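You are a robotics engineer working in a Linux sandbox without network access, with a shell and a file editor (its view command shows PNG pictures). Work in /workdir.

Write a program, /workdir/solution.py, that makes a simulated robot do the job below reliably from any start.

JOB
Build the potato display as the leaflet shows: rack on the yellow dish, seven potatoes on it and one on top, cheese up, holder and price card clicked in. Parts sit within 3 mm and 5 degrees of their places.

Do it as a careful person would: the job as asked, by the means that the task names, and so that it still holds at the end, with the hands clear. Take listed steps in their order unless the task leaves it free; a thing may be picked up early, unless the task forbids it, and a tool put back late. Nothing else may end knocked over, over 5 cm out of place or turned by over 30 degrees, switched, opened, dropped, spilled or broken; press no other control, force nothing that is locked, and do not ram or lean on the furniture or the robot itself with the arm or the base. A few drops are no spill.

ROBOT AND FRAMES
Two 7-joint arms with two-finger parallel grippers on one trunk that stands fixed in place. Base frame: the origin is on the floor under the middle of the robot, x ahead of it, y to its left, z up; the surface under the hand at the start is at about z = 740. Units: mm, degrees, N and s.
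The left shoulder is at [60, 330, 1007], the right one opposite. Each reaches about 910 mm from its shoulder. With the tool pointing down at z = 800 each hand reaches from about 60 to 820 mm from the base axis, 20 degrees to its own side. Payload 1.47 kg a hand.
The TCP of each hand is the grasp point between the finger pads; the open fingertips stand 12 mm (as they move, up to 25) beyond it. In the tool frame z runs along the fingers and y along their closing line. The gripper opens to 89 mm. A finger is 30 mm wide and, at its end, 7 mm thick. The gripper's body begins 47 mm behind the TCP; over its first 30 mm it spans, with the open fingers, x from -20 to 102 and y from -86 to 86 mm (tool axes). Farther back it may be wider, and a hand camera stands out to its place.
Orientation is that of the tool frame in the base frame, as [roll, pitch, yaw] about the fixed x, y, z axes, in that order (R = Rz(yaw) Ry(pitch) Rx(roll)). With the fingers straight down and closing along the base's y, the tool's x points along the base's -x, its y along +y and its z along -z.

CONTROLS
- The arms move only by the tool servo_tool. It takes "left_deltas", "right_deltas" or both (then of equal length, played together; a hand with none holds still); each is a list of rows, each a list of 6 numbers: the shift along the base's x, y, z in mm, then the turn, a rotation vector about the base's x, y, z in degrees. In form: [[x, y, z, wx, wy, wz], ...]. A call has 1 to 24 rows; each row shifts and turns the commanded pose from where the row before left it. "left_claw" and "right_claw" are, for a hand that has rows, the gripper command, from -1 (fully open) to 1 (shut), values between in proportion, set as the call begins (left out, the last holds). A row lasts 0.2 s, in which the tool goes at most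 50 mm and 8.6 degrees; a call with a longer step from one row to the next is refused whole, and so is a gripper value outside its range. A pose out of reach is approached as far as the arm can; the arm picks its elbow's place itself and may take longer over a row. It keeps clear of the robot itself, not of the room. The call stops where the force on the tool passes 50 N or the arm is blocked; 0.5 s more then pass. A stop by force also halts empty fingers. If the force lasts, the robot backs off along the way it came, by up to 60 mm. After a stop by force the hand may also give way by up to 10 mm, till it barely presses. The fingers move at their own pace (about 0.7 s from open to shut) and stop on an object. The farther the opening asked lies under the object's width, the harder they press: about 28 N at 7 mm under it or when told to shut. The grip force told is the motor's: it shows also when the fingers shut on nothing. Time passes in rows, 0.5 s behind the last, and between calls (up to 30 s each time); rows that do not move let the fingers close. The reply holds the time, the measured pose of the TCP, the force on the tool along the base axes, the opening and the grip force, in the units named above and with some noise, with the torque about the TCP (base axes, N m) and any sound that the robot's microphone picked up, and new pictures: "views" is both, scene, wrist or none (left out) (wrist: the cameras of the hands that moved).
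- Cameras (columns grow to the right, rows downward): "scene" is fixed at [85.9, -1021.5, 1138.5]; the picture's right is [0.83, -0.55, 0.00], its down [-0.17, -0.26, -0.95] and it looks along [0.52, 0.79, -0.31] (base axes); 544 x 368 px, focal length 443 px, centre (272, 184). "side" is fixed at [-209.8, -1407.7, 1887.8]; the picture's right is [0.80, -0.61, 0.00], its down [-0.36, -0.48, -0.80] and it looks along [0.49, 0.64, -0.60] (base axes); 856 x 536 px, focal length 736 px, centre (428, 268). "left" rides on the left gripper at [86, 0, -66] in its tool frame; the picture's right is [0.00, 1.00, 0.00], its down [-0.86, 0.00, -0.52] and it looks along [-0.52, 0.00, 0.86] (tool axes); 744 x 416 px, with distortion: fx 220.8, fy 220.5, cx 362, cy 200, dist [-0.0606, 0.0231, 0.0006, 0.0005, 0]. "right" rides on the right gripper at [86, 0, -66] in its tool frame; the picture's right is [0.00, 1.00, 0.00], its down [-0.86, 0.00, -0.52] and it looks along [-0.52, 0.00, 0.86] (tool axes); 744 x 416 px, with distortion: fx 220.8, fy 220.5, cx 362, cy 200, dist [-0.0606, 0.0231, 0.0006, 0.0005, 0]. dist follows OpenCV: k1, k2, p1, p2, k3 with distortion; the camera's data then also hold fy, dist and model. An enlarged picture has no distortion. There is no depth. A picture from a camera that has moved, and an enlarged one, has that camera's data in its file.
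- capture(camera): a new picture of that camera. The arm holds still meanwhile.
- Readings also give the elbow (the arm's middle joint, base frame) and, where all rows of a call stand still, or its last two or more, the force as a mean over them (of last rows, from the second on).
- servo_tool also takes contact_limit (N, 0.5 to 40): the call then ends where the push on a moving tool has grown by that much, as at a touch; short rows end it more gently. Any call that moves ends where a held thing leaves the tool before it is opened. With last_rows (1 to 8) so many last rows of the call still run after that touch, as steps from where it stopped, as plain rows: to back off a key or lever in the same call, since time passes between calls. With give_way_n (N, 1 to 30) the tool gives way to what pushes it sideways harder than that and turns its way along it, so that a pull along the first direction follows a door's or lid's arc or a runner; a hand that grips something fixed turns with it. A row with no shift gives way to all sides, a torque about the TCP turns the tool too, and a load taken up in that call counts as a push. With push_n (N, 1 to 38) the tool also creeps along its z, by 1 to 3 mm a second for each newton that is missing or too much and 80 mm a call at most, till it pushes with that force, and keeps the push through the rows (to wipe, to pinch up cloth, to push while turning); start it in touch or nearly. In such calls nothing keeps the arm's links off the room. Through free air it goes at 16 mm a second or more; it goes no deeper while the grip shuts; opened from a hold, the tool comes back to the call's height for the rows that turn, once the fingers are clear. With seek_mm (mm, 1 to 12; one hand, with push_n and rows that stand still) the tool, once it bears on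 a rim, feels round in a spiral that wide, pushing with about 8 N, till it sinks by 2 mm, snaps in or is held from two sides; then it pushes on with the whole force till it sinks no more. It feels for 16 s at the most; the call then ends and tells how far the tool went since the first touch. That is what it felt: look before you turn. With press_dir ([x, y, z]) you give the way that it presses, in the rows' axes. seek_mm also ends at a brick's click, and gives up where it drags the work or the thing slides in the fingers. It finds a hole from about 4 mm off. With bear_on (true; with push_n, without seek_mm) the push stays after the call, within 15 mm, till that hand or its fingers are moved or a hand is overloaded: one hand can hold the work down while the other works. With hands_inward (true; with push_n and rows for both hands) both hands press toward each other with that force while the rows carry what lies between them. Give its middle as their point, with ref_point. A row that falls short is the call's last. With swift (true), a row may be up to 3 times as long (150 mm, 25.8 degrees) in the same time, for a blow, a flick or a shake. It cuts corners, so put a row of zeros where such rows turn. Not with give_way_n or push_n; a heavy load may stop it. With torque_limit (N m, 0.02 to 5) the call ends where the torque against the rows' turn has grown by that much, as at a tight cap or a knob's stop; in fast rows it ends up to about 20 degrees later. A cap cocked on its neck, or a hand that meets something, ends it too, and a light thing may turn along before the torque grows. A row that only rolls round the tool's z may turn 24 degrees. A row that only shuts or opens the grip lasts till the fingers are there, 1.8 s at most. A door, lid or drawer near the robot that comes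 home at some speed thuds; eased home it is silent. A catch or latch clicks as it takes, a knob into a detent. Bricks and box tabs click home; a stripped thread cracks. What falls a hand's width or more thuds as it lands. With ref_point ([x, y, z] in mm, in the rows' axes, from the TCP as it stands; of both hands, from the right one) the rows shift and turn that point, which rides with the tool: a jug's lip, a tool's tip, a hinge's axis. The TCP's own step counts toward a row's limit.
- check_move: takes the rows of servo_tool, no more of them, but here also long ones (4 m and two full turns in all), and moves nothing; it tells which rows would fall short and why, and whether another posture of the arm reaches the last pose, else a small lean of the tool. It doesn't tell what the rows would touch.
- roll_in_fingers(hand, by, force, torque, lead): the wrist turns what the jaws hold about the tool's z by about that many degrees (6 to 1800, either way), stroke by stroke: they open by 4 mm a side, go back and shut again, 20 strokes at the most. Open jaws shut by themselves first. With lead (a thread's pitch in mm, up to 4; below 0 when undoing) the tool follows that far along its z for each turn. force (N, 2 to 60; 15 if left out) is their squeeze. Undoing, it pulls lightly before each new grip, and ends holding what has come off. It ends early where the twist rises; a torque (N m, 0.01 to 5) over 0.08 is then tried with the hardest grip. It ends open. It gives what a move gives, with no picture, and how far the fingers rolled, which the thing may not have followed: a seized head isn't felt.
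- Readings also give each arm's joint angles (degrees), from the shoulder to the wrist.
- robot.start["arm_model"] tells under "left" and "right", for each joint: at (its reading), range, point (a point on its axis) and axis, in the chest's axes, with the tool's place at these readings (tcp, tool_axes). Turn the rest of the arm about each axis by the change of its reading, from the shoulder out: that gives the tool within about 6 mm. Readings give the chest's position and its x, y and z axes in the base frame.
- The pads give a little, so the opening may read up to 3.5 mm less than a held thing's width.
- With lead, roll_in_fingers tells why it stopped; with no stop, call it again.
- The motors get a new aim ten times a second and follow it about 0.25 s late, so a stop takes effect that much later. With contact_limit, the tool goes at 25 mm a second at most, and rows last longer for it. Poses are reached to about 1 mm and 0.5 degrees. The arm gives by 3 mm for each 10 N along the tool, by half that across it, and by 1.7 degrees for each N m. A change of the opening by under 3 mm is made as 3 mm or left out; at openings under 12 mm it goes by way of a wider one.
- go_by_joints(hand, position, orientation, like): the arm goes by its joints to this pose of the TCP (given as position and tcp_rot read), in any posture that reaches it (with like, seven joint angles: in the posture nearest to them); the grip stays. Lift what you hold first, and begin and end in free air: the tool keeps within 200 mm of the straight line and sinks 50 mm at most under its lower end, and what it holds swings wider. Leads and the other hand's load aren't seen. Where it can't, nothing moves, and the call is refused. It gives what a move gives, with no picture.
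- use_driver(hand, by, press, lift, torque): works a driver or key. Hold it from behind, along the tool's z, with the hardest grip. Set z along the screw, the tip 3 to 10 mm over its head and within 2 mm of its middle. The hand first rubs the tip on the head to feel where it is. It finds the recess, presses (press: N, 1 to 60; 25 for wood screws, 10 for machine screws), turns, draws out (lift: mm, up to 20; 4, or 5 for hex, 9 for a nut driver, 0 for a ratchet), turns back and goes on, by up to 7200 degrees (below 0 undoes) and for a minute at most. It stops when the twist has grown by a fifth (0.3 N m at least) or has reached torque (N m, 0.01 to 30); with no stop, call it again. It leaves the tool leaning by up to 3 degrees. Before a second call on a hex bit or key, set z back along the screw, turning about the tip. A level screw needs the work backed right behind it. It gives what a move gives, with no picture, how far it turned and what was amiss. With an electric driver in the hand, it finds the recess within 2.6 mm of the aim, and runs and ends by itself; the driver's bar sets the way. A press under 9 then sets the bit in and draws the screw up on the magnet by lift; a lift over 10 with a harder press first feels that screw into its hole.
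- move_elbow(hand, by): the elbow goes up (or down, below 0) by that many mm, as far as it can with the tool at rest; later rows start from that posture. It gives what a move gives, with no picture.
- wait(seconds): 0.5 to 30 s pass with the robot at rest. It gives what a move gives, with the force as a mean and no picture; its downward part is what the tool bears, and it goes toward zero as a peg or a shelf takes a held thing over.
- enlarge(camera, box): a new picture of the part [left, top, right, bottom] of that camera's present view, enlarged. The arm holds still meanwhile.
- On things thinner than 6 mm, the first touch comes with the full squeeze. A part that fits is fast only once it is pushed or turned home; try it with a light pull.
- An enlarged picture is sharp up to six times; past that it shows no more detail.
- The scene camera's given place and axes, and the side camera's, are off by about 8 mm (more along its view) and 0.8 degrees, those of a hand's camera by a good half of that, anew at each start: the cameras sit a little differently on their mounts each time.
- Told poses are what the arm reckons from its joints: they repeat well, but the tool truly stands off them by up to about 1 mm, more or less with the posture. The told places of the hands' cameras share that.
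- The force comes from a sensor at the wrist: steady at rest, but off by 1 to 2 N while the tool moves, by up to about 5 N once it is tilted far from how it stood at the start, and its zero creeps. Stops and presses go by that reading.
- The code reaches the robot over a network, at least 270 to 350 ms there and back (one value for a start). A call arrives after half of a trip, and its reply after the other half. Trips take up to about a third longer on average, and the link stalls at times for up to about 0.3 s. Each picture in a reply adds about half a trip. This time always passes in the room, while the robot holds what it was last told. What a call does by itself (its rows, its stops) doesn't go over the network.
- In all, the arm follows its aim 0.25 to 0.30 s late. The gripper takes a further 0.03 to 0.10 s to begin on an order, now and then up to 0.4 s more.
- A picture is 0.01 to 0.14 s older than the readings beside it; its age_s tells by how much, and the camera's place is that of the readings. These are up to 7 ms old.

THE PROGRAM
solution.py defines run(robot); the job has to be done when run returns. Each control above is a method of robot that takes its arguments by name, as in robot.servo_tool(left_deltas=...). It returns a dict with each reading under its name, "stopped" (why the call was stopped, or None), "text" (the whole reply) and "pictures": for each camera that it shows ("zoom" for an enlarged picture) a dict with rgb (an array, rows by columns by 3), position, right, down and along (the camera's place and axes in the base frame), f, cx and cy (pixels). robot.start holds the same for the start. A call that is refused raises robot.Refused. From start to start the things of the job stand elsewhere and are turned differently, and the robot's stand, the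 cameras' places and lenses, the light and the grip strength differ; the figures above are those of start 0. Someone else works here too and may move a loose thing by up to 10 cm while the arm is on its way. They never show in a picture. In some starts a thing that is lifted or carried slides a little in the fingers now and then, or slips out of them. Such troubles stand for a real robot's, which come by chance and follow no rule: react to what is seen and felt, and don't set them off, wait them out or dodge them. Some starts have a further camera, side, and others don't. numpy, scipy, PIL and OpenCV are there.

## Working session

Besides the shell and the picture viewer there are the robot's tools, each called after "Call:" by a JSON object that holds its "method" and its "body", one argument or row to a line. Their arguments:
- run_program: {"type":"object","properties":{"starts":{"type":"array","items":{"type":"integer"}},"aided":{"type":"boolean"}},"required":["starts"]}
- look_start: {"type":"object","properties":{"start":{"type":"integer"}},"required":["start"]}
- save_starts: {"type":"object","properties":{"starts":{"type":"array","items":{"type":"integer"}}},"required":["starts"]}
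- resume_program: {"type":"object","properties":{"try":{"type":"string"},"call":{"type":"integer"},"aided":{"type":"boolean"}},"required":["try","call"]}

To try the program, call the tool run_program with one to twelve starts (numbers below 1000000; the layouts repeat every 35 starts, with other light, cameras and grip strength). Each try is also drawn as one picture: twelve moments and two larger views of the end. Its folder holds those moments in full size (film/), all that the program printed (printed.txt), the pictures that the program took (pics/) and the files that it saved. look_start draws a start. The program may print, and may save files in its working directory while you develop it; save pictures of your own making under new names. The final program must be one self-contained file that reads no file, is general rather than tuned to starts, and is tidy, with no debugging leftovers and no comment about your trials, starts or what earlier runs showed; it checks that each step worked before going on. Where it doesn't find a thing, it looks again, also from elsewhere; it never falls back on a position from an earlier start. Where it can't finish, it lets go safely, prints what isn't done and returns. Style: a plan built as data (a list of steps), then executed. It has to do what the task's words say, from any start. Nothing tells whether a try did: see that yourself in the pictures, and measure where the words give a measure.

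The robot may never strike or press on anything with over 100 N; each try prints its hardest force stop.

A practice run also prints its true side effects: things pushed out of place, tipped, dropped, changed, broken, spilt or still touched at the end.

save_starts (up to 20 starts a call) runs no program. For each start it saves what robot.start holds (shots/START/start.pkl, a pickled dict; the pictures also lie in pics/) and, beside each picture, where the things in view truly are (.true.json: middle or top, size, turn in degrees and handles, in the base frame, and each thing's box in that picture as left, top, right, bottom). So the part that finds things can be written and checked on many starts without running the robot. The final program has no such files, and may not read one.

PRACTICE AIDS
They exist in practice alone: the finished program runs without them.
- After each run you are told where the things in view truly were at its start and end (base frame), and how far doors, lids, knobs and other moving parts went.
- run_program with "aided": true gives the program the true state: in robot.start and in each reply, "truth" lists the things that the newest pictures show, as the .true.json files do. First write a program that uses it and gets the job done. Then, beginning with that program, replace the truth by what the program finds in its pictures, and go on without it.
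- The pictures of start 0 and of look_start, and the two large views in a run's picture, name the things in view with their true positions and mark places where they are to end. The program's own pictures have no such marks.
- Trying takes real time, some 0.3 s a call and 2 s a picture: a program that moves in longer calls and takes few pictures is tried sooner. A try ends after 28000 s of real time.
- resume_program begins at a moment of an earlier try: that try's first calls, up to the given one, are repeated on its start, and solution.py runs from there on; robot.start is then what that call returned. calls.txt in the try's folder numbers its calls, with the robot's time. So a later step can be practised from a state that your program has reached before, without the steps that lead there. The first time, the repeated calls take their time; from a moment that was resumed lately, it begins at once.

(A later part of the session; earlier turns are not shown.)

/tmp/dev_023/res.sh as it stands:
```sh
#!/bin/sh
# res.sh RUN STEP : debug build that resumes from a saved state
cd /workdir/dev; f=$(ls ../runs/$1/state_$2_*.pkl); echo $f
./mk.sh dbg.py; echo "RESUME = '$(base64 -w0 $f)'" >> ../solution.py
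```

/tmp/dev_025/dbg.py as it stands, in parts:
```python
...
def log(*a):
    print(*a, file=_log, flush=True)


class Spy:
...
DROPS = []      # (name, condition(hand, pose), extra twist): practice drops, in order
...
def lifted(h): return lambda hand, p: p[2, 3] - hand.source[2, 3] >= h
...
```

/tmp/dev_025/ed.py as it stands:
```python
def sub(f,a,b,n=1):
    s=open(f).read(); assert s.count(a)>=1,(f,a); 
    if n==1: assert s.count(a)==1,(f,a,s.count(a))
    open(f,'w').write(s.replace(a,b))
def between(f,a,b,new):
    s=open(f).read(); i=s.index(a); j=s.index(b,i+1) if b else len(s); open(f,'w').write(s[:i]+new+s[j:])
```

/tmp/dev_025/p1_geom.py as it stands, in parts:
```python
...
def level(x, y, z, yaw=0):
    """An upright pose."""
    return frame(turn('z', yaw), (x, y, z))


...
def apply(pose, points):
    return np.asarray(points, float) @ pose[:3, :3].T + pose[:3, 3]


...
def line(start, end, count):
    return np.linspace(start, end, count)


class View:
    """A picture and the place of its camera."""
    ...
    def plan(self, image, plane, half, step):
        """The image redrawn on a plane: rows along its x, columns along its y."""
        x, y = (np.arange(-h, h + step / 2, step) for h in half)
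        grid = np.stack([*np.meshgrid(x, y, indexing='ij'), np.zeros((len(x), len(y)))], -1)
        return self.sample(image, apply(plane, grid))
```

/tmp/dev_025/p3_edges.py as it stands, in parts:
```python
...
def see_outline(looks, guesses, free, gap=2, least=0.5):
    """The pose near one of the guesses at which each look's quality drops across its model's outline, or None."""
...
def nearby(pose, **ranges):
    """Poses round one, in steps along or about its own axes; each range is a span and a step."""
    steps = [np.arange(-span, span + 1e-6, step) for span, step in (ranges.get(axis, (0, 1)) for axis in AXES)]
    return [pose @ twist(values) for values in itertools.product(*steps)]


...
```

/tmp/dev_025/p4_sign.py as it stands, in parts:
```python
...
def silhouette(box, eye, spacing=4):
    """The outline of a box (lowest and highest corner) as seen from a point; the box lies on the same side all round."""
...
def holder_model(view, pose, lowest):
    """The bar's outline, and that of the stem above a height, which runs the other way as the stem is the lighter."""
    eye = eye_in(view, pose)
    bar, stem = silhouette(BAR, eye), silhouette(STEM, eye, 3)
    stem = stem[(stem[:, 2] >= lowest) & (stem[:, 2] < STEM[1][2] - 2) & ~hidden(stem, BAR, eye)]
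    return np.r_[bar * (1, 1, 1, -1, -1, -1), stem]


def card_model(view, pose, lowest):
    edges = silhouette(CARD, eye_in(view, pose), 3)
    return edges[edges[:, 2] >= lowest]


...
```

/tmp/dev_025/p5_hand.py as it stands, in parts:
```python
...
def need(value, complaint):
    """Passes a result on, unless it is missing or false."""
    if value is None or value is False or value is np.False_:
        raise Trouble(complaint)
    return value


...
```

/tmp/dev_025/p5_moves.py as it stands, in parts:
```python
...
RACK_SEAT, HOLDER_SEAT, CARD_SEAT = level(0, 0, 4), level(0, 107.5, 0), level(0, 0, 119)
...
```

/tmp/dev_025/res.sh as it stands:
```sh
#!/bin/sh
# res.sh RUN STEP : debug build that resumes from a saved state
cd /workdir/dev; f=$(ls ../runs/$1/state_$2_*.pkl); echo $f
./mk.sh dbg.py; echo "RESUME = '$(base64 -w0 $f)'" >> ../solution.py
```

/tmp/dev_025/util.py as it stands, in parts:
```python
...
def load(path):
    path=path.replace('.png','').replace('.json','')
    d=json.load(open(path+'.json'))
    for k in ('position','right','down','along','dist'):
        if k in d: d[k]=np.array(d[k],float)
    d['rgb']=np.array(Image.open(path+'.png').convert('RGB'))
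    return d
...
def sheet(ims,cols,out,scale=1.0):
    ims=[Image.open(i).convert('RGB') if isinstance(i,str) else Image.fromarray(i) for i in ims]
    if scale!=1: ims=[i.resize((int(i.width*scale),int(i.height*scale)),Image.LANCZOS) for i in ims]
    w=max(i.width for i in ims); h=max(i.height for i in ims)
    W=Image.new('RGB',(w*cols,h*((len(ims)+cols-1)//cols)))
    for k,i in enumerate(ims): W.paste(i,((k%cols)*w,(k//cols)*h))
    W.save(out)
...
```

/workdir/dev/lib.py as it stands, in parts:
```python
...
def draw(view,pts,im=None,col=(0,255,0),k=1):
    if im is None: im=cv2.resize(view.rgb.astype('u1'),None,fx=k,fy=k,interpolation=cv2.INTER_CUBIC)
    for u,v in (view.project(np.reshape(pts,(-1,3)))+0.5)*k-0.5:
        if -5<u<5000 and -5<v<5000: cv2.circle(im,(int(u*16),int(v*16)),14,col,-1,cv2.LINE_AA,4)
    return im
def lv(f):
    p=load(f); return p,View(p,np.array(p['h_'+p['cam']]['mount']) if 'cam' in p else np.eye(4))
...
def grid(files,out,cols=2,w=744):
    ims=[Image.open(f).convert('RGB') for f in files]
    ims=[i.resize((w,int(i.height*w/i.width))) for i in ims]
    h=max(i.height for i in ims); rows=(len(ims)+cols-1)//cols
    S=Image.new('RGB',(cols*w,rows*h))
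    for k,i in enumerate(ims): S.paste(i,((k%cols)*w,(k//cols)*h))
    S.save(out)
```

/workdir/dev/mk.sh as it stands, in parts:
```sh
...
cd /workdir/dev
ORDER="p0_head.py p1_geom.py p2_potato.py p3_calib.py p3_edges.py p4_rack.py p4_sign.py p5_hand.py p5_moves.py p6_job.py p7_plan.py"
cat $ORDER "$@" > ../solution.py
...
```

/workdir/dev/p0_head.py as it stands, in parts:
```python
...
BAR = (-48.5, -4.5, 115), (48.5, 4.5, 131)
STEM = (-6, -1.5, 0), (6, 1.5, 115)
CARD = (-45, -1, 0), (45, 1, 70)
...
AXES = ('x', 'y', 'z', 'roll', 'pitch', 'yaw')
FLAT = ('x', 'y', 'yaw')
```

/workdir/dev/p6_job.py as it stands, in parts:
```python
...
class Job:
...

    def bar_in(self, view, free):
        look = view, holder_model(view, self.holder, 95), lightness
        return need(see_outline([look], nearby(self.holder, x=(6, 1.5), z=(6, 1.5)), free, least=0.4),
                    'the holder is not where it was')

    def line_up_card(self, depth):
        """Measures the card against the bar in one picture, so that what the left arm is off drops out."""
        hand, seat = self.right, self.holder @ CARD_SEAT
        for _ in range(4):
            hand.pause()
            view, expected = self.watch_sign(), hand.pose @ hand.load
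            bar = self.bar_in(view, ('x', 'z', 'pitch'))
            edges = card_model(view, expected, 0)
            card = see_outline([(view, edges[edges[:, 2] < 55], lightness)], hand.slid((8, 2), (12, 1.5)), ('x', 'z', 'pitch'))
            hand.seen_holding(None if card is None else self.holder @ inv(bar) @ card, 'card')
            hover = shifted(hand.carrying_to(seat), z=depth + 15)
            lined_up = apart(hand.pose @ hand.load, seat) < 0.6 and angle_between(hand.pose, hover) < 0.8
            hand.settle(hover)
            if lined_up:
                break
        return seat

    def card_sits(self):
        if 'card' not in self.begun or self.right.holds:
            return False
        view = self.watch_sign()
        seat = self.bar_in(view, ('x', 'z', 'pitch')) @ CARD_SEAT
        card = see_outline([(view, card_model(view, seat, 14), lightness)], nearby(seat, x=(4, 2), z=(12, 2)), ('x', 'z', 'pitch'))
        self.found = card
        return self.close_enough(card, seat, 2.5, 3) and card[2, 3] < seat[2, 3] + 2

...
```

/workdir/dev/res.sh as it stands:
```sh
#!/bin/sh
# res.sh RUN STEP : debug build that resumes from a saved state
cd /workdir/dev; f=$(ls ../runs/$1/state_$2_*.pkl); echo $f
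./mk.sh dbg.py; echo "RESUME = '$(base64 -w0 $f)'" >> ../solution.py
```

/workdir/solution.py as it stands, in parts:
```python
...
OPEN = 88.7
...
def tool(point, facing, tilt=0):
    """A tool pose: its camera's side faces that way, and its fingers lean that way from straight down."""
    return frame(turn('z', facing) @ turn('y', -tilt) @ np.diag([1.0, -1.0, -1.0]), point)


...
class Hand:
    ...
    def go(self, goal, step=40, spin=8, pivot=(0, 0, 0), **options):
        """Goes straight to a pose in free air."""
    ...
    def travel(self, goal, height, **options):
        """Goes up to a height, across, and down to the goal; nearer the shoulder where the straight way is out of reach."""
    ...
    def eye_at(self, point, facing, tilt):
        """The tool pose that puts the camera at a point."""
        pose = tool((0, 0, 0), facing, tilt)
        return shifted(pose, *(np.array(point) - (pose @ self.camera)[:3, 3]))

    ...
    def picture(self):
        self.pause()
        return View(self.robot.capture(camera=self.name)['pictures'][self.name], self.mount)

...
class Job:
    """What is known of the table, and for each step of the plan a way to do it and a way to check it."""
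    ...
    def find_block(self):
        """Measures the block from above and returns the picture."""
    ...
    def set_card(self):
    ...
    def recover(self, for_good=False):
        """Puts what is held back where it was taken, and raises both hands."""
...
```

View /tmp/a.png

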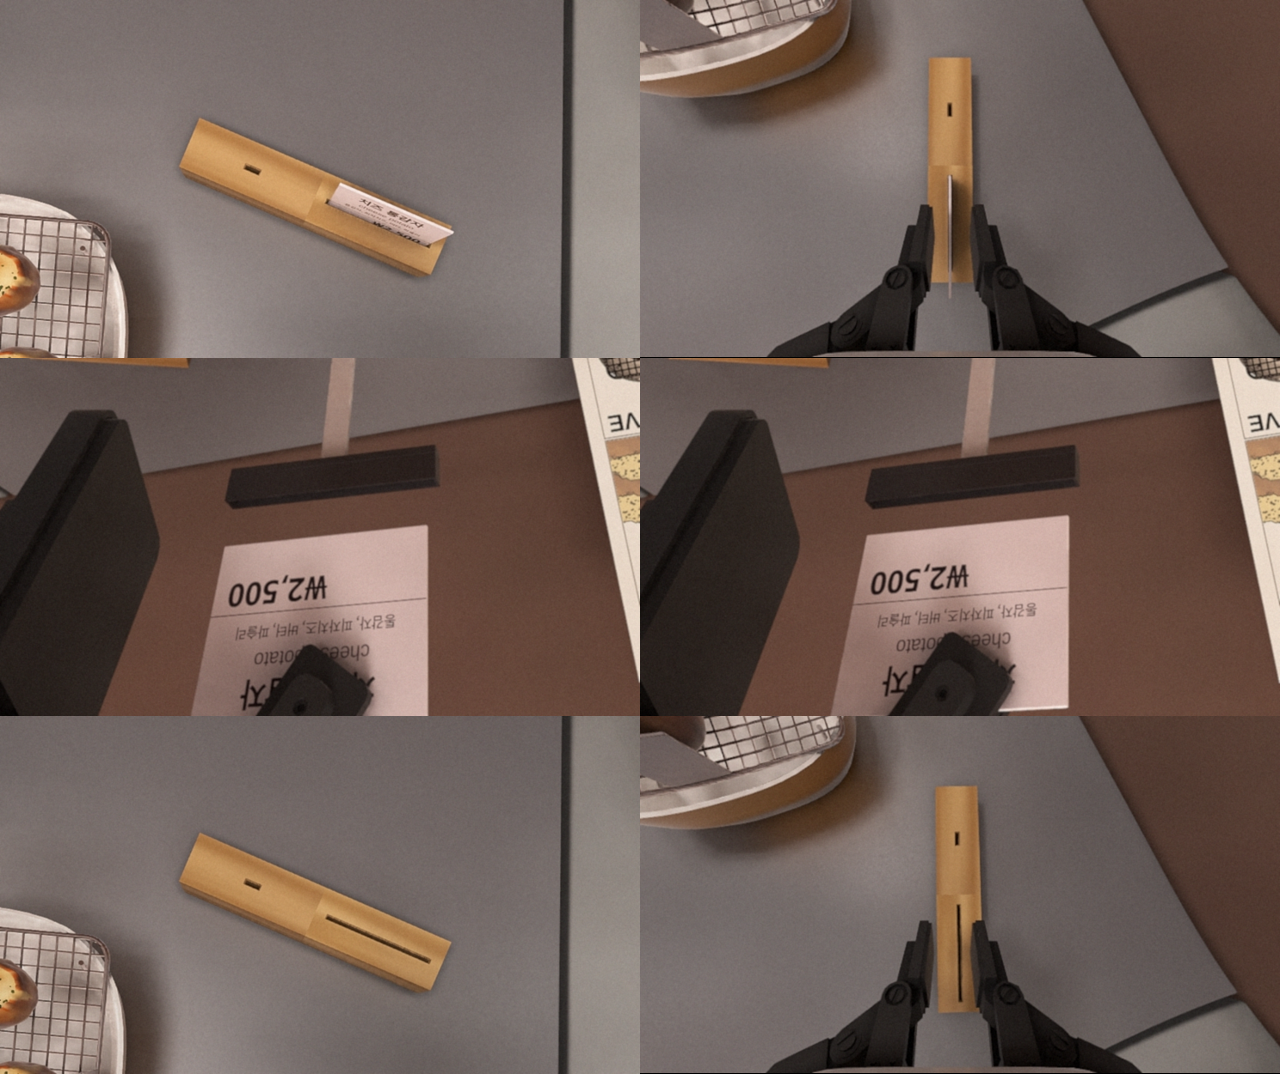

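View /tmp/b.png

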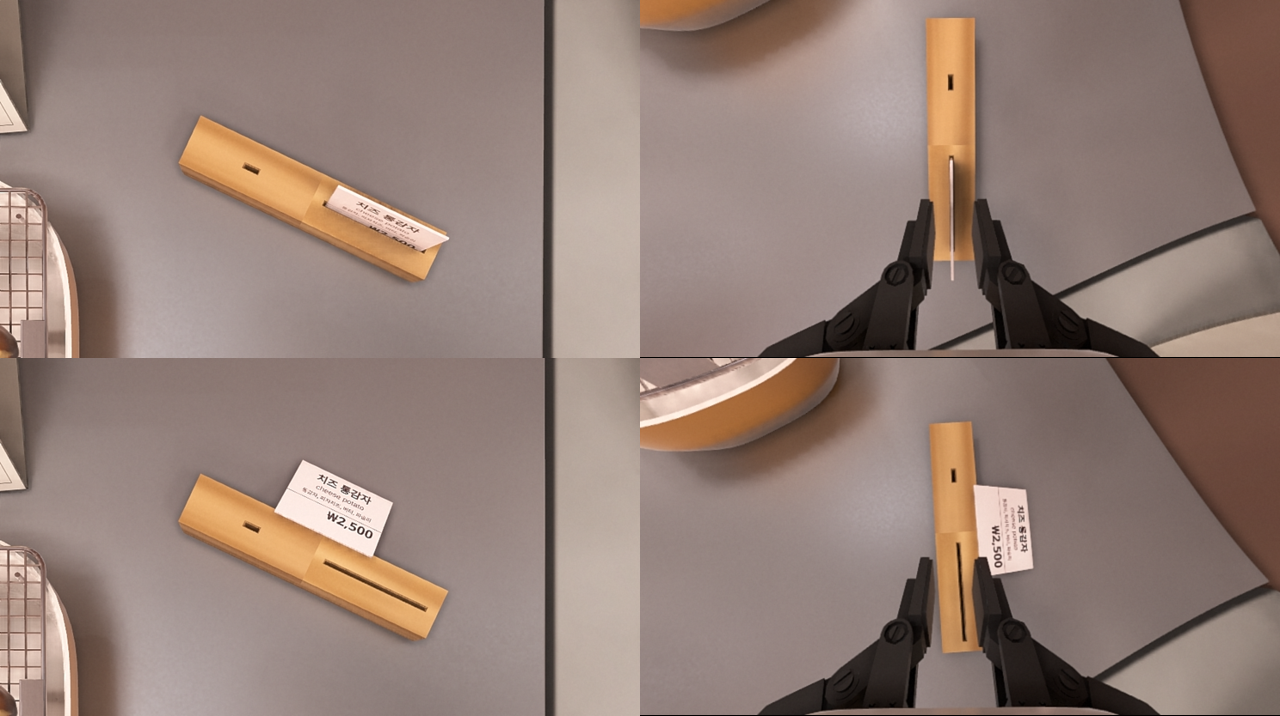

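```bash
cd /workdir/dev; cat p3_edges.py p4_sign.py; cat > /tmp/s.py <<'EOF'
from lib import *
grid(['../runs/026_start154/pics/%s.png'%n for n in '767_zoom 801_zoom 834_zoom'.split()],'/tmp/a.png',2,744)
EOF
./py /tmp/s.py
```

```text
# ---------------------------------------------------------------- fitting outlines to pictures

def outline(segments, spacing):
    """Points along straight segments, each with the direction of its segment."""
    rows = []
    for start, end in np.array(segments, float):
        count = max(1, round(norm(end - start) / spacing))
        rows += [[*(start + (end - start) * (k + 0.5) / count), *(end - start) / norm(end - start)] for k in range(count)]
    return np.array(rows)


def loop(corners):
    return list(zip(corners, np.roll(corners, -1, 0)))


def wire_response(profiles):
    """High where a profile crosses something thin, be it lighter or darker than its ground."""
    ground = np.median(profiles, 1, keepdims=True)
    return gaussian_filter1d(norm(profiles - ground, axis=-1), 2.5, axis=1)


def whiteness(rgb):
    return rgb[..., 2]


def lightness(rgb):
    return 100 * np.log(rgb[..., 2] + 20)


def woodiness(rgb):
    return 200 * (rgb[..., 0] - rgb[..., 2]) / (rgb[..., 0] + rgb[..., 2] + 30)


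def greyness(rgb):
    return -woodiness(rgb)


def blackness(rgb):
    return -60 * np.log(np.maximum(rgb.max(-1), 42))


def trace(view, pose, model, response, reach):
    """Looks across each point of a model for its line; returns those that are found, with pixel and normal."""
    points, along = apply(pose, model[:, :3]), model[:, 3:6] @ pose[:3, :3].T
    across = np.cross(points - view.pose[:3, 3], along)
    across /= norm(across, axis=1, keepdims=True)
    step = max(0.25, reach / 16)
    offsets = np.arange(-16, 17) * step
    strip = points[:, None] + offsets[:, None] * across[:, None]
    profiles = np.mean([view.sample(view.rgb, strip + slide * along[:, None]) for slide in (-2, -1, 0, 1, 2)], 0)
    inside = np.isfinite(profiles).all((1, 2))
    strength = response(np.nan_to_num(profiles))
    best = (strength * np.exp(-0.5 * (offsets / reach) ** 2))[:, 1:-1].argmax(1) + 1
    before, peak, after = (strength[np.arange(len(best)), best + k] for k in (-1, 0, 1))
    offset = offsets[best] + step * np.clip((before - after) / np.minimum(2 * (before + after - 2 * peak), -1e-6), -1, 1)
    found = inside & (peak > 5) & (np.abs(offset) < 1.1 * reach)
    pixels = view.project(points + offset[:, None] * across)
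    tangent = view.project(points + offset[:, None] * across + along) - pixels
    normal = tangent[:, ::-1] * (1, -1) / (norm(tangent, axis=1, keepdims=True) + 1e-9)
    size = np.abs(((view.project(points + across) - view.project(points)) * normal).sum(1)) + 1e-9
    return model[found, :3], pixels[found], (normal / size[:, None])[found], inside.sum()


def fit_outline(looks, pose, reaches, free):
    """Fits a pose to looks (a view, a model and a response each); returns it with the share of the models that agrees."""
    free, share = [AXES.index(axis) for axis in free], 0
    for reach in reaches:
        traces = [(view, *trace(view, pose, model, response, reach)) for view, model, response in looks]

        def moved(change):
            values = np.zeros(6)
            values[free] = change
            return pose @ twist(values)

        def misfit(change):
            trial = moved(change)
            return np.concatenate([((view.project(apply(trial, points)) - pixels) * normal).sum(1)
                                   for view, points, pixels, normal, _ in traces] + [change * 0.05])

        fit = least_squares(misfit, np.zeros(len(free)), loss='cauchy', f_scale=reach / 4, max_nfev=12)
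        pose = moved(fit.x)
        share = (np.abs(fit.fun[:-len(free)]) < 0.7).sum() / max(20, sum(t[-1] for t in traces))
    return pose, share


def drop_of(quality):
    return lambda profiles: -4 * gaussian_filter1d(quality(profiles), 1.5, axis=1, order=1)


def see_outline(looks, guesses, free, gap=2, least=0.5):
    """The pose near one of the guesses at which each look's quality drops across its model's outline, or None."""
    score = 0
    for view, model, quality in looks:
        points = np.array([apply(guess, model[:, :3]) for guess in guesses])
        across = np.cross(points - view.pose[:3, 3], np.array([model[:, 3:] @ guess[:3, :3].T for guess in guesses]))
        across *= gap / norm(across, axis=-1, keepdims=True)
        image = cv2.GaussianBlur(quality(view.rgb), (0, 0), max(0.6, 0.5 * gap * view.scale(points[0].mean(0))))
        score += np.nansum(np.clip(view.sample(image, points - across) - view.sample(image, points + across), -25, 25), 1)
    looks = [(view, model, drop_of(quality)) for view, model, quality in looks]
    start = guesses[score.argmax()]
    pose, share = fit_outline(looks, start, (2 * gap, max(gap, 2), 2, 2), free)
    return pose if share > least and apart(pose, start) < 6 * gap else None


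def nearby(pose, **ranges):
    """Poses round one, in steps along or about its own axes; each range is a span and a step."""
    steps = [np.arange(-span, span + 1e-6, step) for span, step in (ranges.get(axis, (0, 1)) for axis in AXES)]
    return [pose @ twist(values) for values in itertools.product(*steps)]


def peaks(score, count, gap):
    """The highest cells of a map, no two closer than the gap."""
    score, found = np.nan_to_num(score, nan=-np.inf), []
    rows, columns = np.indices(score.shape)
    for _ in range(count):
        row, column = np.unravel_index(score.argmax(), score.shape)
        found.append((score[row, column], row, column))
        score[np.hypot(rows - row, columns - column) < gap] = -np.inf
    return found


def stand_out(image, inner, outer):
    """How far an image's mean under one stencil exceeds its mean under another, for each place."""
    known = np.isfinite(image).astype(np.float32)
    means = []
    for stencil in (inner, outer):
        stencil = stencil.astype(np.float32) / stencil.sum()
        total, cover = (cv2.filter2D(layer, -1, stencil, borderType=cv2.BORDER_CONSTANT)
                        for layer in (np.nan_to_num(image), known))
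        means.append(np.where(cover > 0.5, total / np.maximum(cover, 0.5), np.nan))
    return means[0] - means[1]


def stencil_axes(radius, step, yaw=0):
    x, y = np.mgrid[-(radius // step):radius // step + 1, -(radius // step):radius // step + 1] * step
    cos, sin = np.cos(np.radians(yaw)), np.sin(np.radians(yaw))
    return x * cos + y * sin, y * cos - x * sin


def table_map(view, image, height, step):
    """An image redrawn on a level plane over the work table."""
    return view.plan(image, level(*TABLE_MIDDLE, height), TABLE_HALF, step)


def table_point(row, column, step):
    return np.array(TABLE_MIDDLE) - TABLE_HALF + step * np.array([row, column])


# ---------------------------------------------------------------- seeing the block, the holder and the card

def silhouette(box, eye, spacing=4):
    """The outline of a box (lowest and highest corner) as seen from a point; the box lies on the same side all round."""
    box, edges = np.array(box, float), []
    for axis, side in itertools.product(range(3), (0, 1)):
        if (eye[axis] - box[side, axis]) * (2 * side - 1) > 0:
            corners = [np.roll((side, u, v), axis) for u, v in ((0, 0), (1, 0), (1, 1), (0, 1))][::2 * side - 1]
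            edges += loop(np.array([box[corner, range(3)] for corner in corners]))
    pairs = [(tuple(a), tuple(b)) for a, b in edges]
    return outline([(a, b) for a, b in pairs if (b, a) not in pairs], spacing)


def hidden(points, box, eye):
    """Which points lie behind a box as seen from a point."""
    with np.errstate(divide='ignore'):
        cuts = (np.array(box, float)[:, None] - eye) / (points[:, :3] - eye)
    enter, leave = cuts.min(0).max(1), cuts.max(0).min(1)
    return (enter < leave) & (enter < 1)


def eye_in(view, pose):
    return apply(inv(pose), view.pose[:3, 3])


def block_model(view, pose):
    return silhouette(BLOCK, eye_in(view, pose), 6)


def bar_model(view, pose, lowest=0):
    edges = silhouette(BAR, eye_in(view, pose), 2)
    return edges[edges[:, 2] >= lowest]


def tip_model(view, pose):
    edges = silhouette(STEM, eye_in(view, pose), 1)
    return edges[edges[:, 2] < 4]


def holder_model(view, pose, lowest):
    """The bar's outline, and that of the stem above a height, which runs the other way as the stem is the lighter."""
    eye = eye_in(view, pose)
    bar, stem = silhouette(BAR, eye), silhouette(STEM, eye, 3)
    stem = stem[(stem[:, 2] >= lowest) & (stem[:, 2] < STEM[1][2] - 2) & ~hidden(stem, BAR, eye)]
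    return np.r_[bar * (1, 1, 1, -1, -1, -1), stem]


def card_model(view, pose, lowest):
    edges = silhouette(CARD, eye_in(view, pose), 3)
    return edges[edges[:, 2] >= lowest]


def spot_block(view):
    """Rough poses of wooden bars of the block's size, likeliest first."""
    wood, yaws = np.clip(table_map(view, woodiness(view.rgb), BLOCK_Z - 8, 4), 0, 70), range(-174, 1, 6)
    scores = []
    for yaw in yaws:
        x, y = np.abs(stencil_axes(160, 4, yaw))
        inner = (x < 110) & (y < 18)
        scores.append(np.nan_to_num(stand_out(wood, inner, (x < 150) & (y < 56) & ((x > 124) | (y > 36))), nan=-1))
    return [level(*table_point(row, column, 4), BLOCK_Z, yaws[np.argmax(scores, 0)[row, column]])
            for value, row, column in peaks(np.max(scores, 0), 3, 30) if value > 12]


def see_block(view, guess):
    guesses = nearby(guess, x=(28, 4), y=(28, 4), yaw=(12, 3))
    return see_outline([(view, block_model(view, guess), woodiness)], guesses, FLAT, gap=3, least=0.4)


def see_standing(view, guess, model):
    """The pose of the holder or the card as it stands in the block, or None."""
    guesses = nearby(guess, x=(6, 1.5), y=(6, 1.5), yaw=(8, 4))
    return see_outline([(view, model(view, guess, 26), lightness)], guesses, FLAT)
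```

View /tmp/a.png

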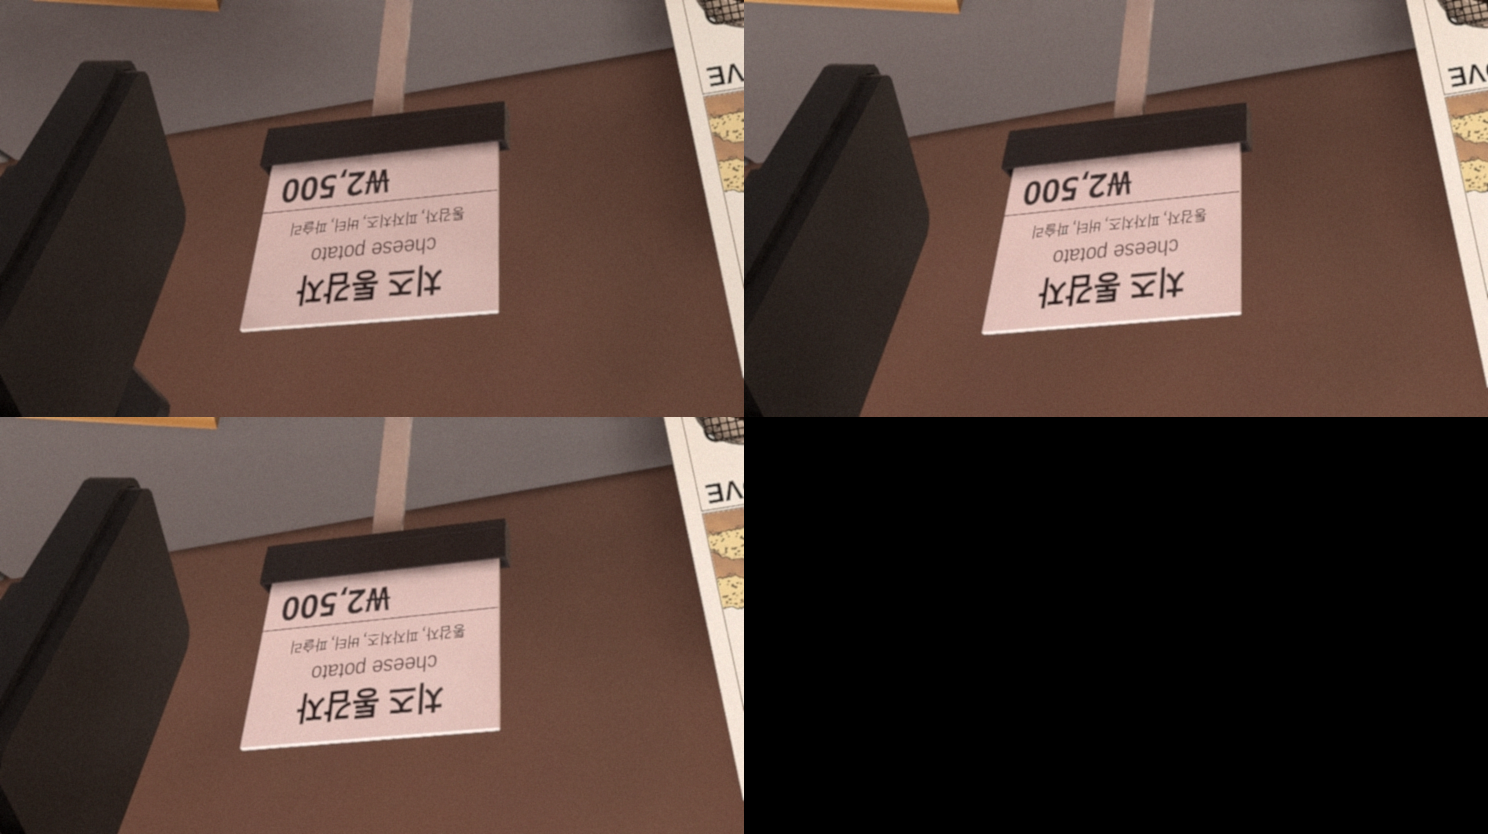

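```bash
cd /workdir/dev; cat > /tmp/s.py <<'EOF'
from lib import *
def six(M): return np.round(np.r_[M[:3, 3], Rotation.from_matrix(M[:3, :3]).as_rotvec(degrees=True)], 1).tolist()
_fo=fit_outline
import lib
def fo(*a):
    r=_fo(*a); print('   share %.2f'%r[1]); return r
lib.fit_outline=fo
for n in '767 801 834'.split():
  for dy in (0,):
    v=View(load('../runs/026_start154/pics/%s_zoom'%n))
    H=level(726,-197,815.3,-95.3)
    look = v, holder_model(v, H, 95), lightness
    bar=see_outline([look], nearby(H, x=(6, 1.5), z=(6, 1.5)), ('x','z','pitch'), least=0.4)
    seat=bar@CARD_SEAT
    card = see_outline([(v, card_model(v, seat, 14), lightness)], nearby(seat, x=(4, 2), z=(12, 2)), ('x', 'z', 'pitch'))
    print(n,six(inv(H)@bar),None if card is None else six(inv(seat)@card))
    im=draw(v,apply(bar,holder_model(v,H,95)[:,:3]),k=2)
    if card is not None: im=draw(v,apply(card,card_model(v,seat,14)[:,:3]),im,(255,0,0),k=2)
Image.fromarray(im[100:750,400:1100]).save('/tmp/a.png')
EOF
./py /tmp/s.py; grep -h "OFF cardsits" ../runs/0{18,23}_*/log.txt
```

```text
   share 0.61
   share 1.00
767 [-2.8, 0.0, -5.9, -0.0, -0.1, -0.0] [0.2, 0.0, 5.0, -0.0, 0.1, -0.0]
   share 0.61
   share 1.00
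801 [-2.6, 0.0, -6.1, 0.0, -0.1, 0.0] [-0.1, -0.0, 5.0, 0.0, 0.0, 0.0]
   share 0.60
   share 1.00
834 [-2.5, 0.0, -1.1, -0.0, -0.2, -0.0] [0.1, -0.0, 0.1, 0.0, 0.1, -0.0]
    OFF cardsits [0.2, 0.0, -0.2, 0.0, -0.1, -0.0] True
    OFF cardsits [-0.0, -0.0, -0.1, 0.0, -0.2, 0.0] True
    OFF cardsits [-0.1, 0.0, 0.5, 0.0, 0.2, -0.0] True
    OFF cardsits [-0.1, -0.0, 0.1, -0.0, -0.1, -0.0] True
    OFF cardsits [-0.4, 0.0, 0.6, 0.0, 0.1, 0.0] True
    OFF cardsits [-0.1, 0.0, 0.1, 0.0, -0.1, 0.0] True
    OFF cardsits [-0.1, -0.0, 0.4, 0.0, 0.0, -0.0] True
    OFF cardsits [-0.1, -0.0, -0.2, 0.0, 0.1, -0.0] True
    OFF cardsits [-0.0, -0.0, -0.0, -0.0, 0.0, 0.0] True
    OFF cardsits [-0.0, -0.0, -0.2, -0.0, -0.1, -0.0] True
    OFF cardsits [-0.2, 0.0, 0.1, -0.0, -0.2, -0.0] True
    OFF cardsits [0.1, 0.0, -0.7, -0.0, 0.2, -0.0] True
    OFF cardsits [0.3, 0.0, 2.0, -0.0, 1.4, -0.0] True
```

View /tmp/a.png

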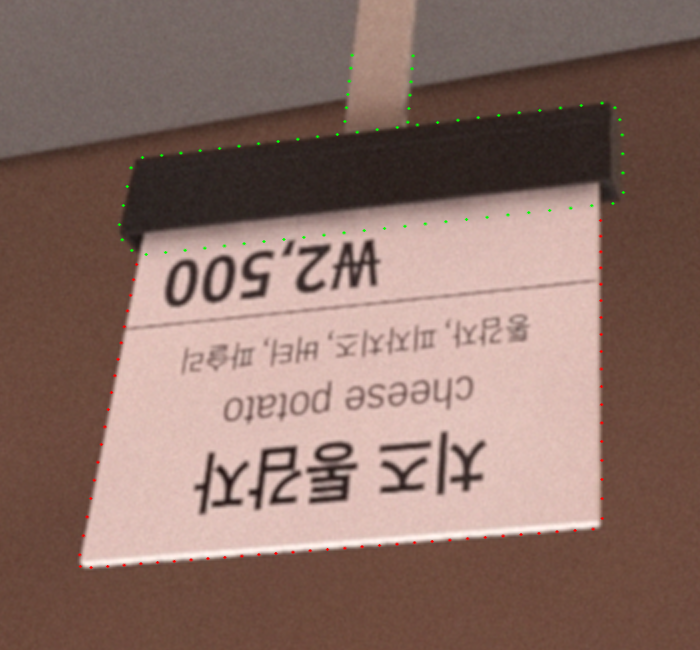

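```bash
cd /workdir/dev; cat > /tmp/e.py <<'EOF'
from ed import *
sub('p0_head.py', "STEM = (-6,", "BAR_FRONT = (-48.5, -4.5, 115), (48.5, -1, 131)\nSTEM = (-6,")
sub('p4_sign.py', "def holder_model(view, pose, lowest):", "def holder_model(view, pose, lowest, box=BAR):")
sub('p4_sign.py', "bar, stem = silhouette(BAR, eye),", "bar, stem = silhouette(box, eye),")
sub('p6_job.py', """    def bar_in(self, view, free):
        look = view, holder_model(view, self.holder, 95), lightness
        return need(see_outline([look], nearby(self.holder, x=(6, 1.5), z=(6, 1.5)), free, least=0.4),
""", """    def bar_in(self, view, box):
        look = view, holder_model(view, self.holder, 95, box), lightness
        return need(see_outline([look], nearby(self.holder, x=(6, 1.5), z=(6, 1.5)), UPRIGHT, least=0.4),
""")
sub('p6_job.py', "bar = self.bar_in(view, ('x', 'z', 'pitch'))", "bar = self.bar_in(view, BAR)")
sub('p6_job.py', "seat = self.bar_in(view, ('x', 'z', 'pitch')) @", "seat = self.bar_in(view, BAR_FRONT) @")
sub('p6_job.py', "('x', 'z', 'pitch')", "UPRIGHT", 2)
sub('p6_job.py', "        self.found = card\n", "")
sub('p0_head.py', "FLAT = ('x', 'y', 'yaw')", "FLAT, UPRIGHT = ('x', 'y', 'yaw'), ('x', 'z', 'pitch')")
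EOF
./py /tmp/e.py; sed -i 's/holder_model(v, H, 95)/holder_model(v, H, 95, BAR_FRONT)/' /tmp/s.py; ./py /tmp/s.py
grep -H "held thing left" ../runs/0{1[0-9],2[0-4]}_*/log.txt | cut -c9-140; grep -H "in hand \(card\|holder\)" ../runs/0{1[5-9],2[0-4]}_*/log.txt | awk -F'[][]' '{split($2,a,", "); if (a[1]^2+a[3]^2>4 || a[5]^2>4) print}' | cut -c9-140
```

```text
   share 0.60
   share 1.00
767 [-2.6, 0.0, -1.1, 0.0, -0.2, -0.0] [0.1, 0.0, 0.1, -0.0, 0.1, 0.0]
   share 0.56
   share 1.00
801 [-2.3, 0.0, -1.3, -0.0, -0.2, 0.0] [-0.0, 0.0, 0.1, 0.0, 0.2, -0.0]
   share 0.60
   share 1.00
834 [-2.4, 0.0, -1.1, -0.0, -0.2, 0.0] [0.1, 0.0, 0.2, -0.0, 0.2, -0.0]
017_start6/log.txt:    ! #199 setpotato 294s r [521.0, 166.7, 869.1] [-0.8, -0.4, -0.3] 38.8 [32, 52, 28, 61, -23, 73, 59] stopped i
018_start38/log.txt:    ! #688 setcard 1069s r [779.7, -494.3, 862.6] [2.3, 0.9, -0.3] 0.0 [-36, 65, 20, 51, 41, 68, -104] stopped i
023_start72/log.txt:    ! #365 setpotato 541s r [618.8, 70.8, 880.0] [-0.8, -0.3, -0.3] 38.7 [19, 56, 35, 54, -29, 77, 52] stopped i
023_start72/log.txt:    ! #694 setpotato 1046s r [520.2, 0.8, 870.6] [-0.4, -0.7, -0.5] 38.7 [17, 26, 22, 101, -11, 56, -35] stopped
023_start73/log.txt:    ! #453 moveaside 674s l [677.1, 55.1, 860.7] [-0.2, 0.0, -0.3] 38.9 [9, 50, 26, 64, -21, 70, -142] stopped i
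023_start73/log.txt:    ! #757 setcard 1107s r [771.8, -490.5, 997.3] [1.3, 0.5, -0.1] 0.0 [-37, 54, 21, 50, 39, 74, -94] heard: thu
023_start78/log.txt:    ! #202 setpotato 307s r [442.1, 9.0, 913.2] [0.0, -0.2, 0.0] 38.2 [41, 11, 0, 113, 0, 56, 32] stopped in row
023_start78/log.txt:    ! #578 moveaside 924s l [626.0, 121.3, 898.1] [-0.4, 0.3, 0.3] 38.6 [22, 18, -2, 114, -4, 29, 10] stopped in
017_start1/log.txt:    in hand holder [-0.2, 2.7, -6.9, 1.8, 0.1, -0.4]
018_start38/log.txt:    in hand card [-2.8, -0.0, -3.4, -0.0, 3.1, -0.0]
```

```bash
cd /workdir/dev; cat kin.py; ls ../shots | tr '\n' ' '; python3 - <<'EOF'
import pickle,numpy as np
s=pickle.load(open('/workdir/shots/0/start.pkl','rb'))
m=s['arm_model']['right']
for k in m: print(k,np.round(m[k],2).tolist())
EOF
```

```text
import numpy as np, pickle
from scipy.spatial.transform import Rotation as Rot
from scipy.optimize import least_squares
def Rz(a): return Rot.from_euler('z',a,degrees=True).as_matrix()
def tool(psi,tilt=0,az=0):
    ax=np.array([-np.sin(np.radians(az)),np.cos(np.radians(az)),0])
    return Rot.from_rotvec(-tilt*ax,degrees=True).as_matrix()@Rz(psi)@np.diag([1.,-1,-1])
class Arm:
    def __init__(s,start,h):
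        m=start['arm_model'][h]; s.at=np.array(m['at']); s.rng=np.array(m['range']); s.pt=np.array(m['point'])+start['chest position']; s.ax=np.array(m['axis']); s.ax/=np.linalg.norm(s.ax,axis=1)[:,None]
        s.tcp=np.array(m['tcp'])+start['chest position']; s.R=np.array(m['tool_axes']).T
    def fk(s,q):
        R=np.eye(3); t=np.zeros(3); P=[];A=[]
        for i in range(7):
            P.append(R@s.pt[i]+t); A.append(R@s.ax[i])
            Q=Rot.from_rotvec(s.ax[i]*(q[i]-s.at[i]),degrees=True).as_matrix()
            t=t+R@(s.pt[i]-Q@s.pt[i]); R=R@Q
        return R@s.tcp+t,R@s.R,np.array(P),np.array(A)
0 1 10 11 12 13 14 15 16 17 18 19 2 3 4 5 6 7 8 9 at [83.28, -19.76, -50.99, 120.72, -15.98, 72.68, -141.17]
range [[-175.0, 175.0], [-116.0, 118.0], [-175.0, 175.0], [-3.0, 181.0], [-175.0, 175.0], [-95.0, 178.0], [-175.0, 175.0]]
point [[60.0, -330.0, 0.0], [60.0, -330.0, 0.0], [48.4, -428.4, 275.7], [92.6, -402.3, 286.9], [377.8, -199.8, 256.1], [377.8, -199.8, 256.1], [437.0, -152.1, 159.1]]
axis [[0.0, 0.0, 1.0], [-0.99, 0.12, 0.0], [-0.04, -0.34, 0.94], [-0.54, 0.8, 0.26], [0.74, 0.6, -0.3], [-0.63, 0.78, -0.0], [0.0, -0.0, -1.0]]Traceback (most recent call last):
  File "<stdin>", line 4, in <module>
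    return _wrapfunc(a, 'round', decimals=decimals, out=out)
    return _wrapit(obj, method, *args, **kwds)
    result = getattr(arr, method)(*args, **kwds)
numpy._core._exceptions._UFuncOutputCastingError: Cannot cast ufunc 'multiply' output from dtype('float64') to dtype('bool') with casting rule 'same_kind'
```

```bash
cd /workdir/dev; cat > /tmp/s.py <<'EOF'
from lib import *
import pickle
ims=[]
for s in (0,2,5,8,12,13):
    st=pickle.load(open(f'/workdir/shots/{s}/start.pkl','rb'))
    v=View(st['pictures']['right'])
    im=np.nan_to_num(v.plan(v.rgb,level(400,-450,740),(500,500),2.5))[::-1,::-1].astype('u1').copy()
    for x in range(0,900,100): cv2.line(im,(0,int((900-x)/2.5)),(8,int((900-x)/2.5)),(0,255,0)); cv2.putText(im,str(x),(10,int((900-x)/2.5)+4),0,0.35,(0,255,0))
    for y in range(-900,1,100): cv2.line(im,(int((50-y)/2.5),0),(int((50-y)/2.5),8),(0,255,0)); cv2.putText(im,str(-y),(int((50-y)/2.5)-10,20),0,0.35,(0,255,0))
    ims.append(im)
sheet(ims,3,'/tmp/a.png')
EOF
./py /tmp/s.py
```

```text
(no output)
```

View /tmp/a.png

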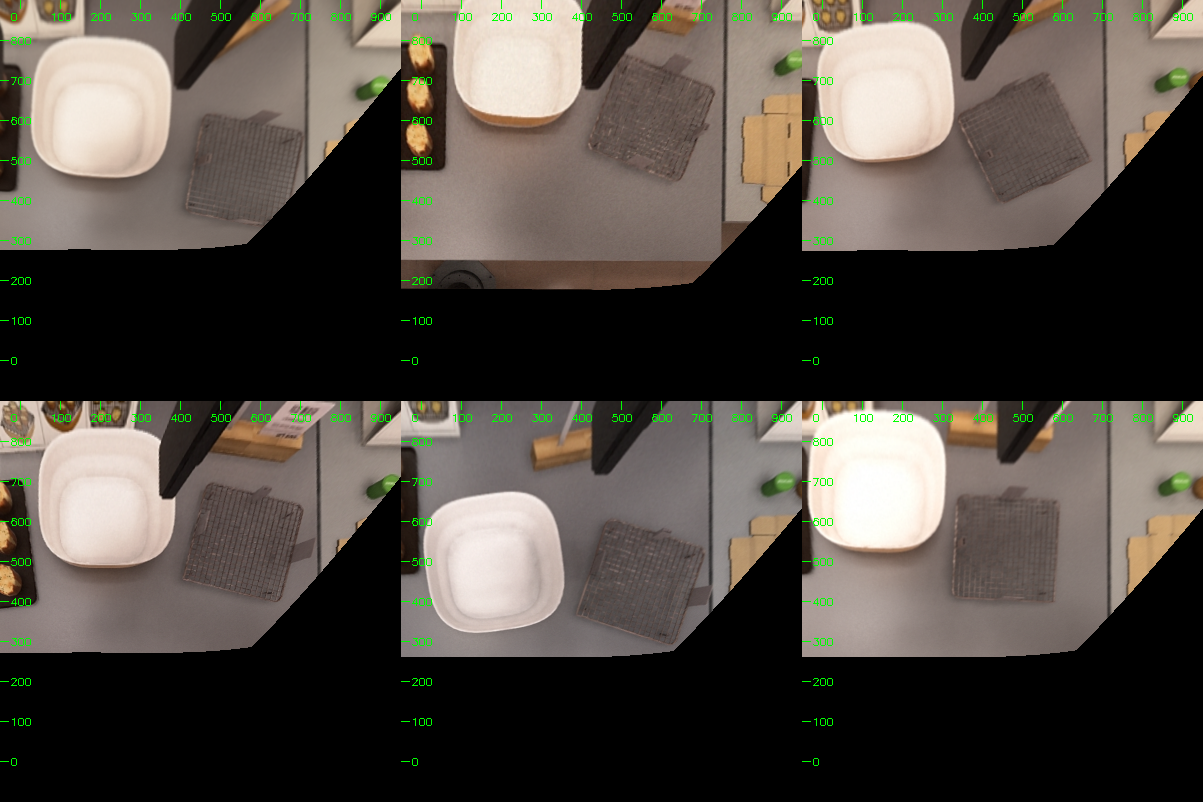

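```bash
cd /workdir/dev; cat > /tmp/s.py <<'EOF'
from lib import *
ims=[]
for r in sorted(glob.glob('../runs/023_*')+glob.glob('../runs/018_*'))[:12]:
    f=sorted(glob.glob(r+'/*finddish_rw.json')+glob.glob(r+'/*findlooserack_rw.json'))[0]
    p,v=lv(f)
    f=sorted(glob.glob(r+'/*fetchpotato_lw.json'))[0]
    p,v=lv(f)
    im=np.nan_to_num(v.plan(v.rgb,level(250,-200,740),(200,600),3))[::-1,::-1].astype('u1').copy()
    for x in range(100,450,50): cv2.line(im,(0,int((450-x)/3)),(8,int((450-x)/3)),(0,255,0)); cv2.putText(im,str(x),(10,int((450-x)/3)+4),0,0.35,(0,255,0))
    for y in range(-700,301,100): cv2.line(im,(int((400-y)/3),0),(int((400-y)/3),8),(0,255,0)); cv2.putText(im,str(-y),(int((400-y)/3)-10,20),0,0.35,(0,255,0))
    ims.append(im)
sheet(ims,3,'/tmp/a.png')
EOF
./py /tmp/s.py
```

```text
(no output)
```

View /tmp/a.png

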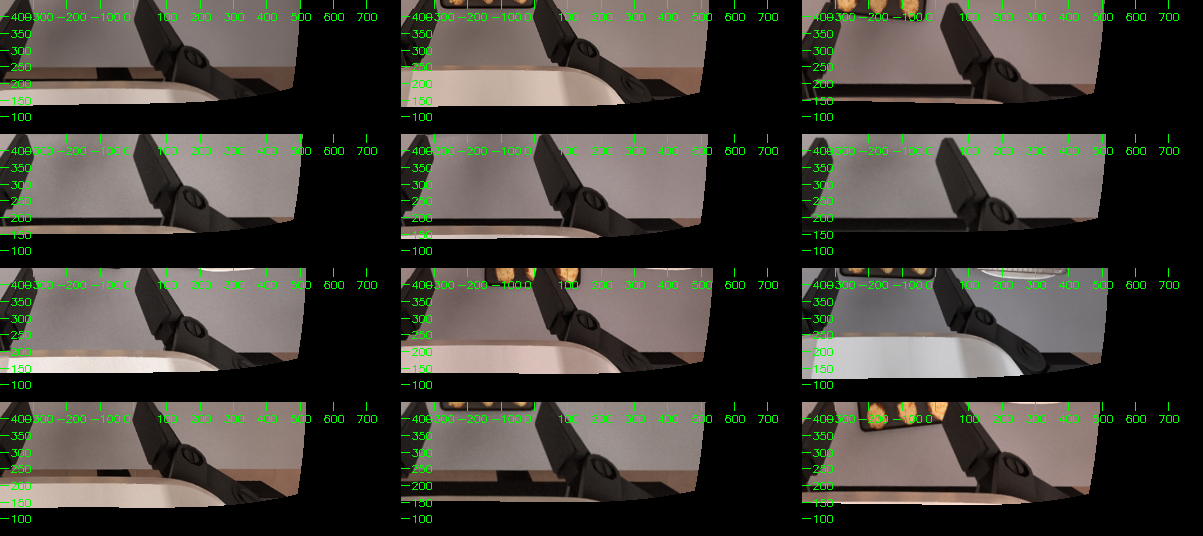

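View /workdir/start0/pics/000_side.png

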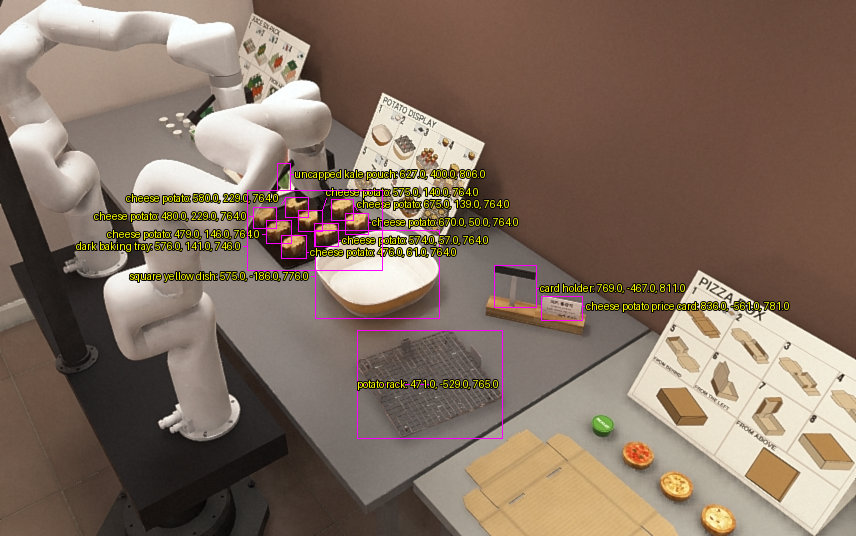

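```bash
cd /workdir/dev; ls ../runs/018_start53/state_2* ../runs/023_start70/state_2*; ./res.sh 018_start53 21; cat >> ../solution.py <<'EOF'
EXTRA = dict(clutter=[], missed=[], rack_trim=np.zeros(2)); SHIFT = 1
def shot(job, cam='scene', box=None):
    return job.right.robot.enlarge(camera=cam, box=box) if box else job.right.robot.capture(camera=cam)
def run(robot):
    Job.__init__ = _restored
    job = Job(Spy(robot)); h = job.right
    try:
        DROPS.append(('card', lifted(110)))
        try: job.set_card()
        except Trouble as t: log(t)
        job.recover()
        job.find_block(); h.picture()
        h.travel(tool((450, -560, 900), -30, 0), job.height, width=0)
        shot(job); 
        h.go(tool((450, -560, 800), -30, 0)); shot(job, 'scene', [150, 60, 420, 330])
        h.go(tool((450, -560, 800), 150-20, 0)); h.go(tool((450, -560, 800), 60, 0)); shot(job, 'scene', [150, 60, 420, 330])
        h.travel(h.eye_at((300, -640, 1080), 0, 10), job.height, width=OPEN); h.picture()
    except Exception: log(_tb.format_exc())
EOF
```

```text
../runs/018_start53/state_20_call519.pkl
../runs/018_start53/state_21_call558.pkl
../runs/018_start53/state_22_call603.pkl
../runs/018_start53/state_23_call621.pkl
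../runs/018_start53/state_24_call621.pkl
../runs/023_start70/state_20_call626.pkl
../runs/023_start70/state_21_call667.pkl
../runs/023_start70/state_22_call703.pkl
../runs/023_start70/state_23_call723.pkl
../runs/023_start70/state_24_call723.pkl
../runs/018_start53/state_21_call558.pkl
1903 ../solution.py
```

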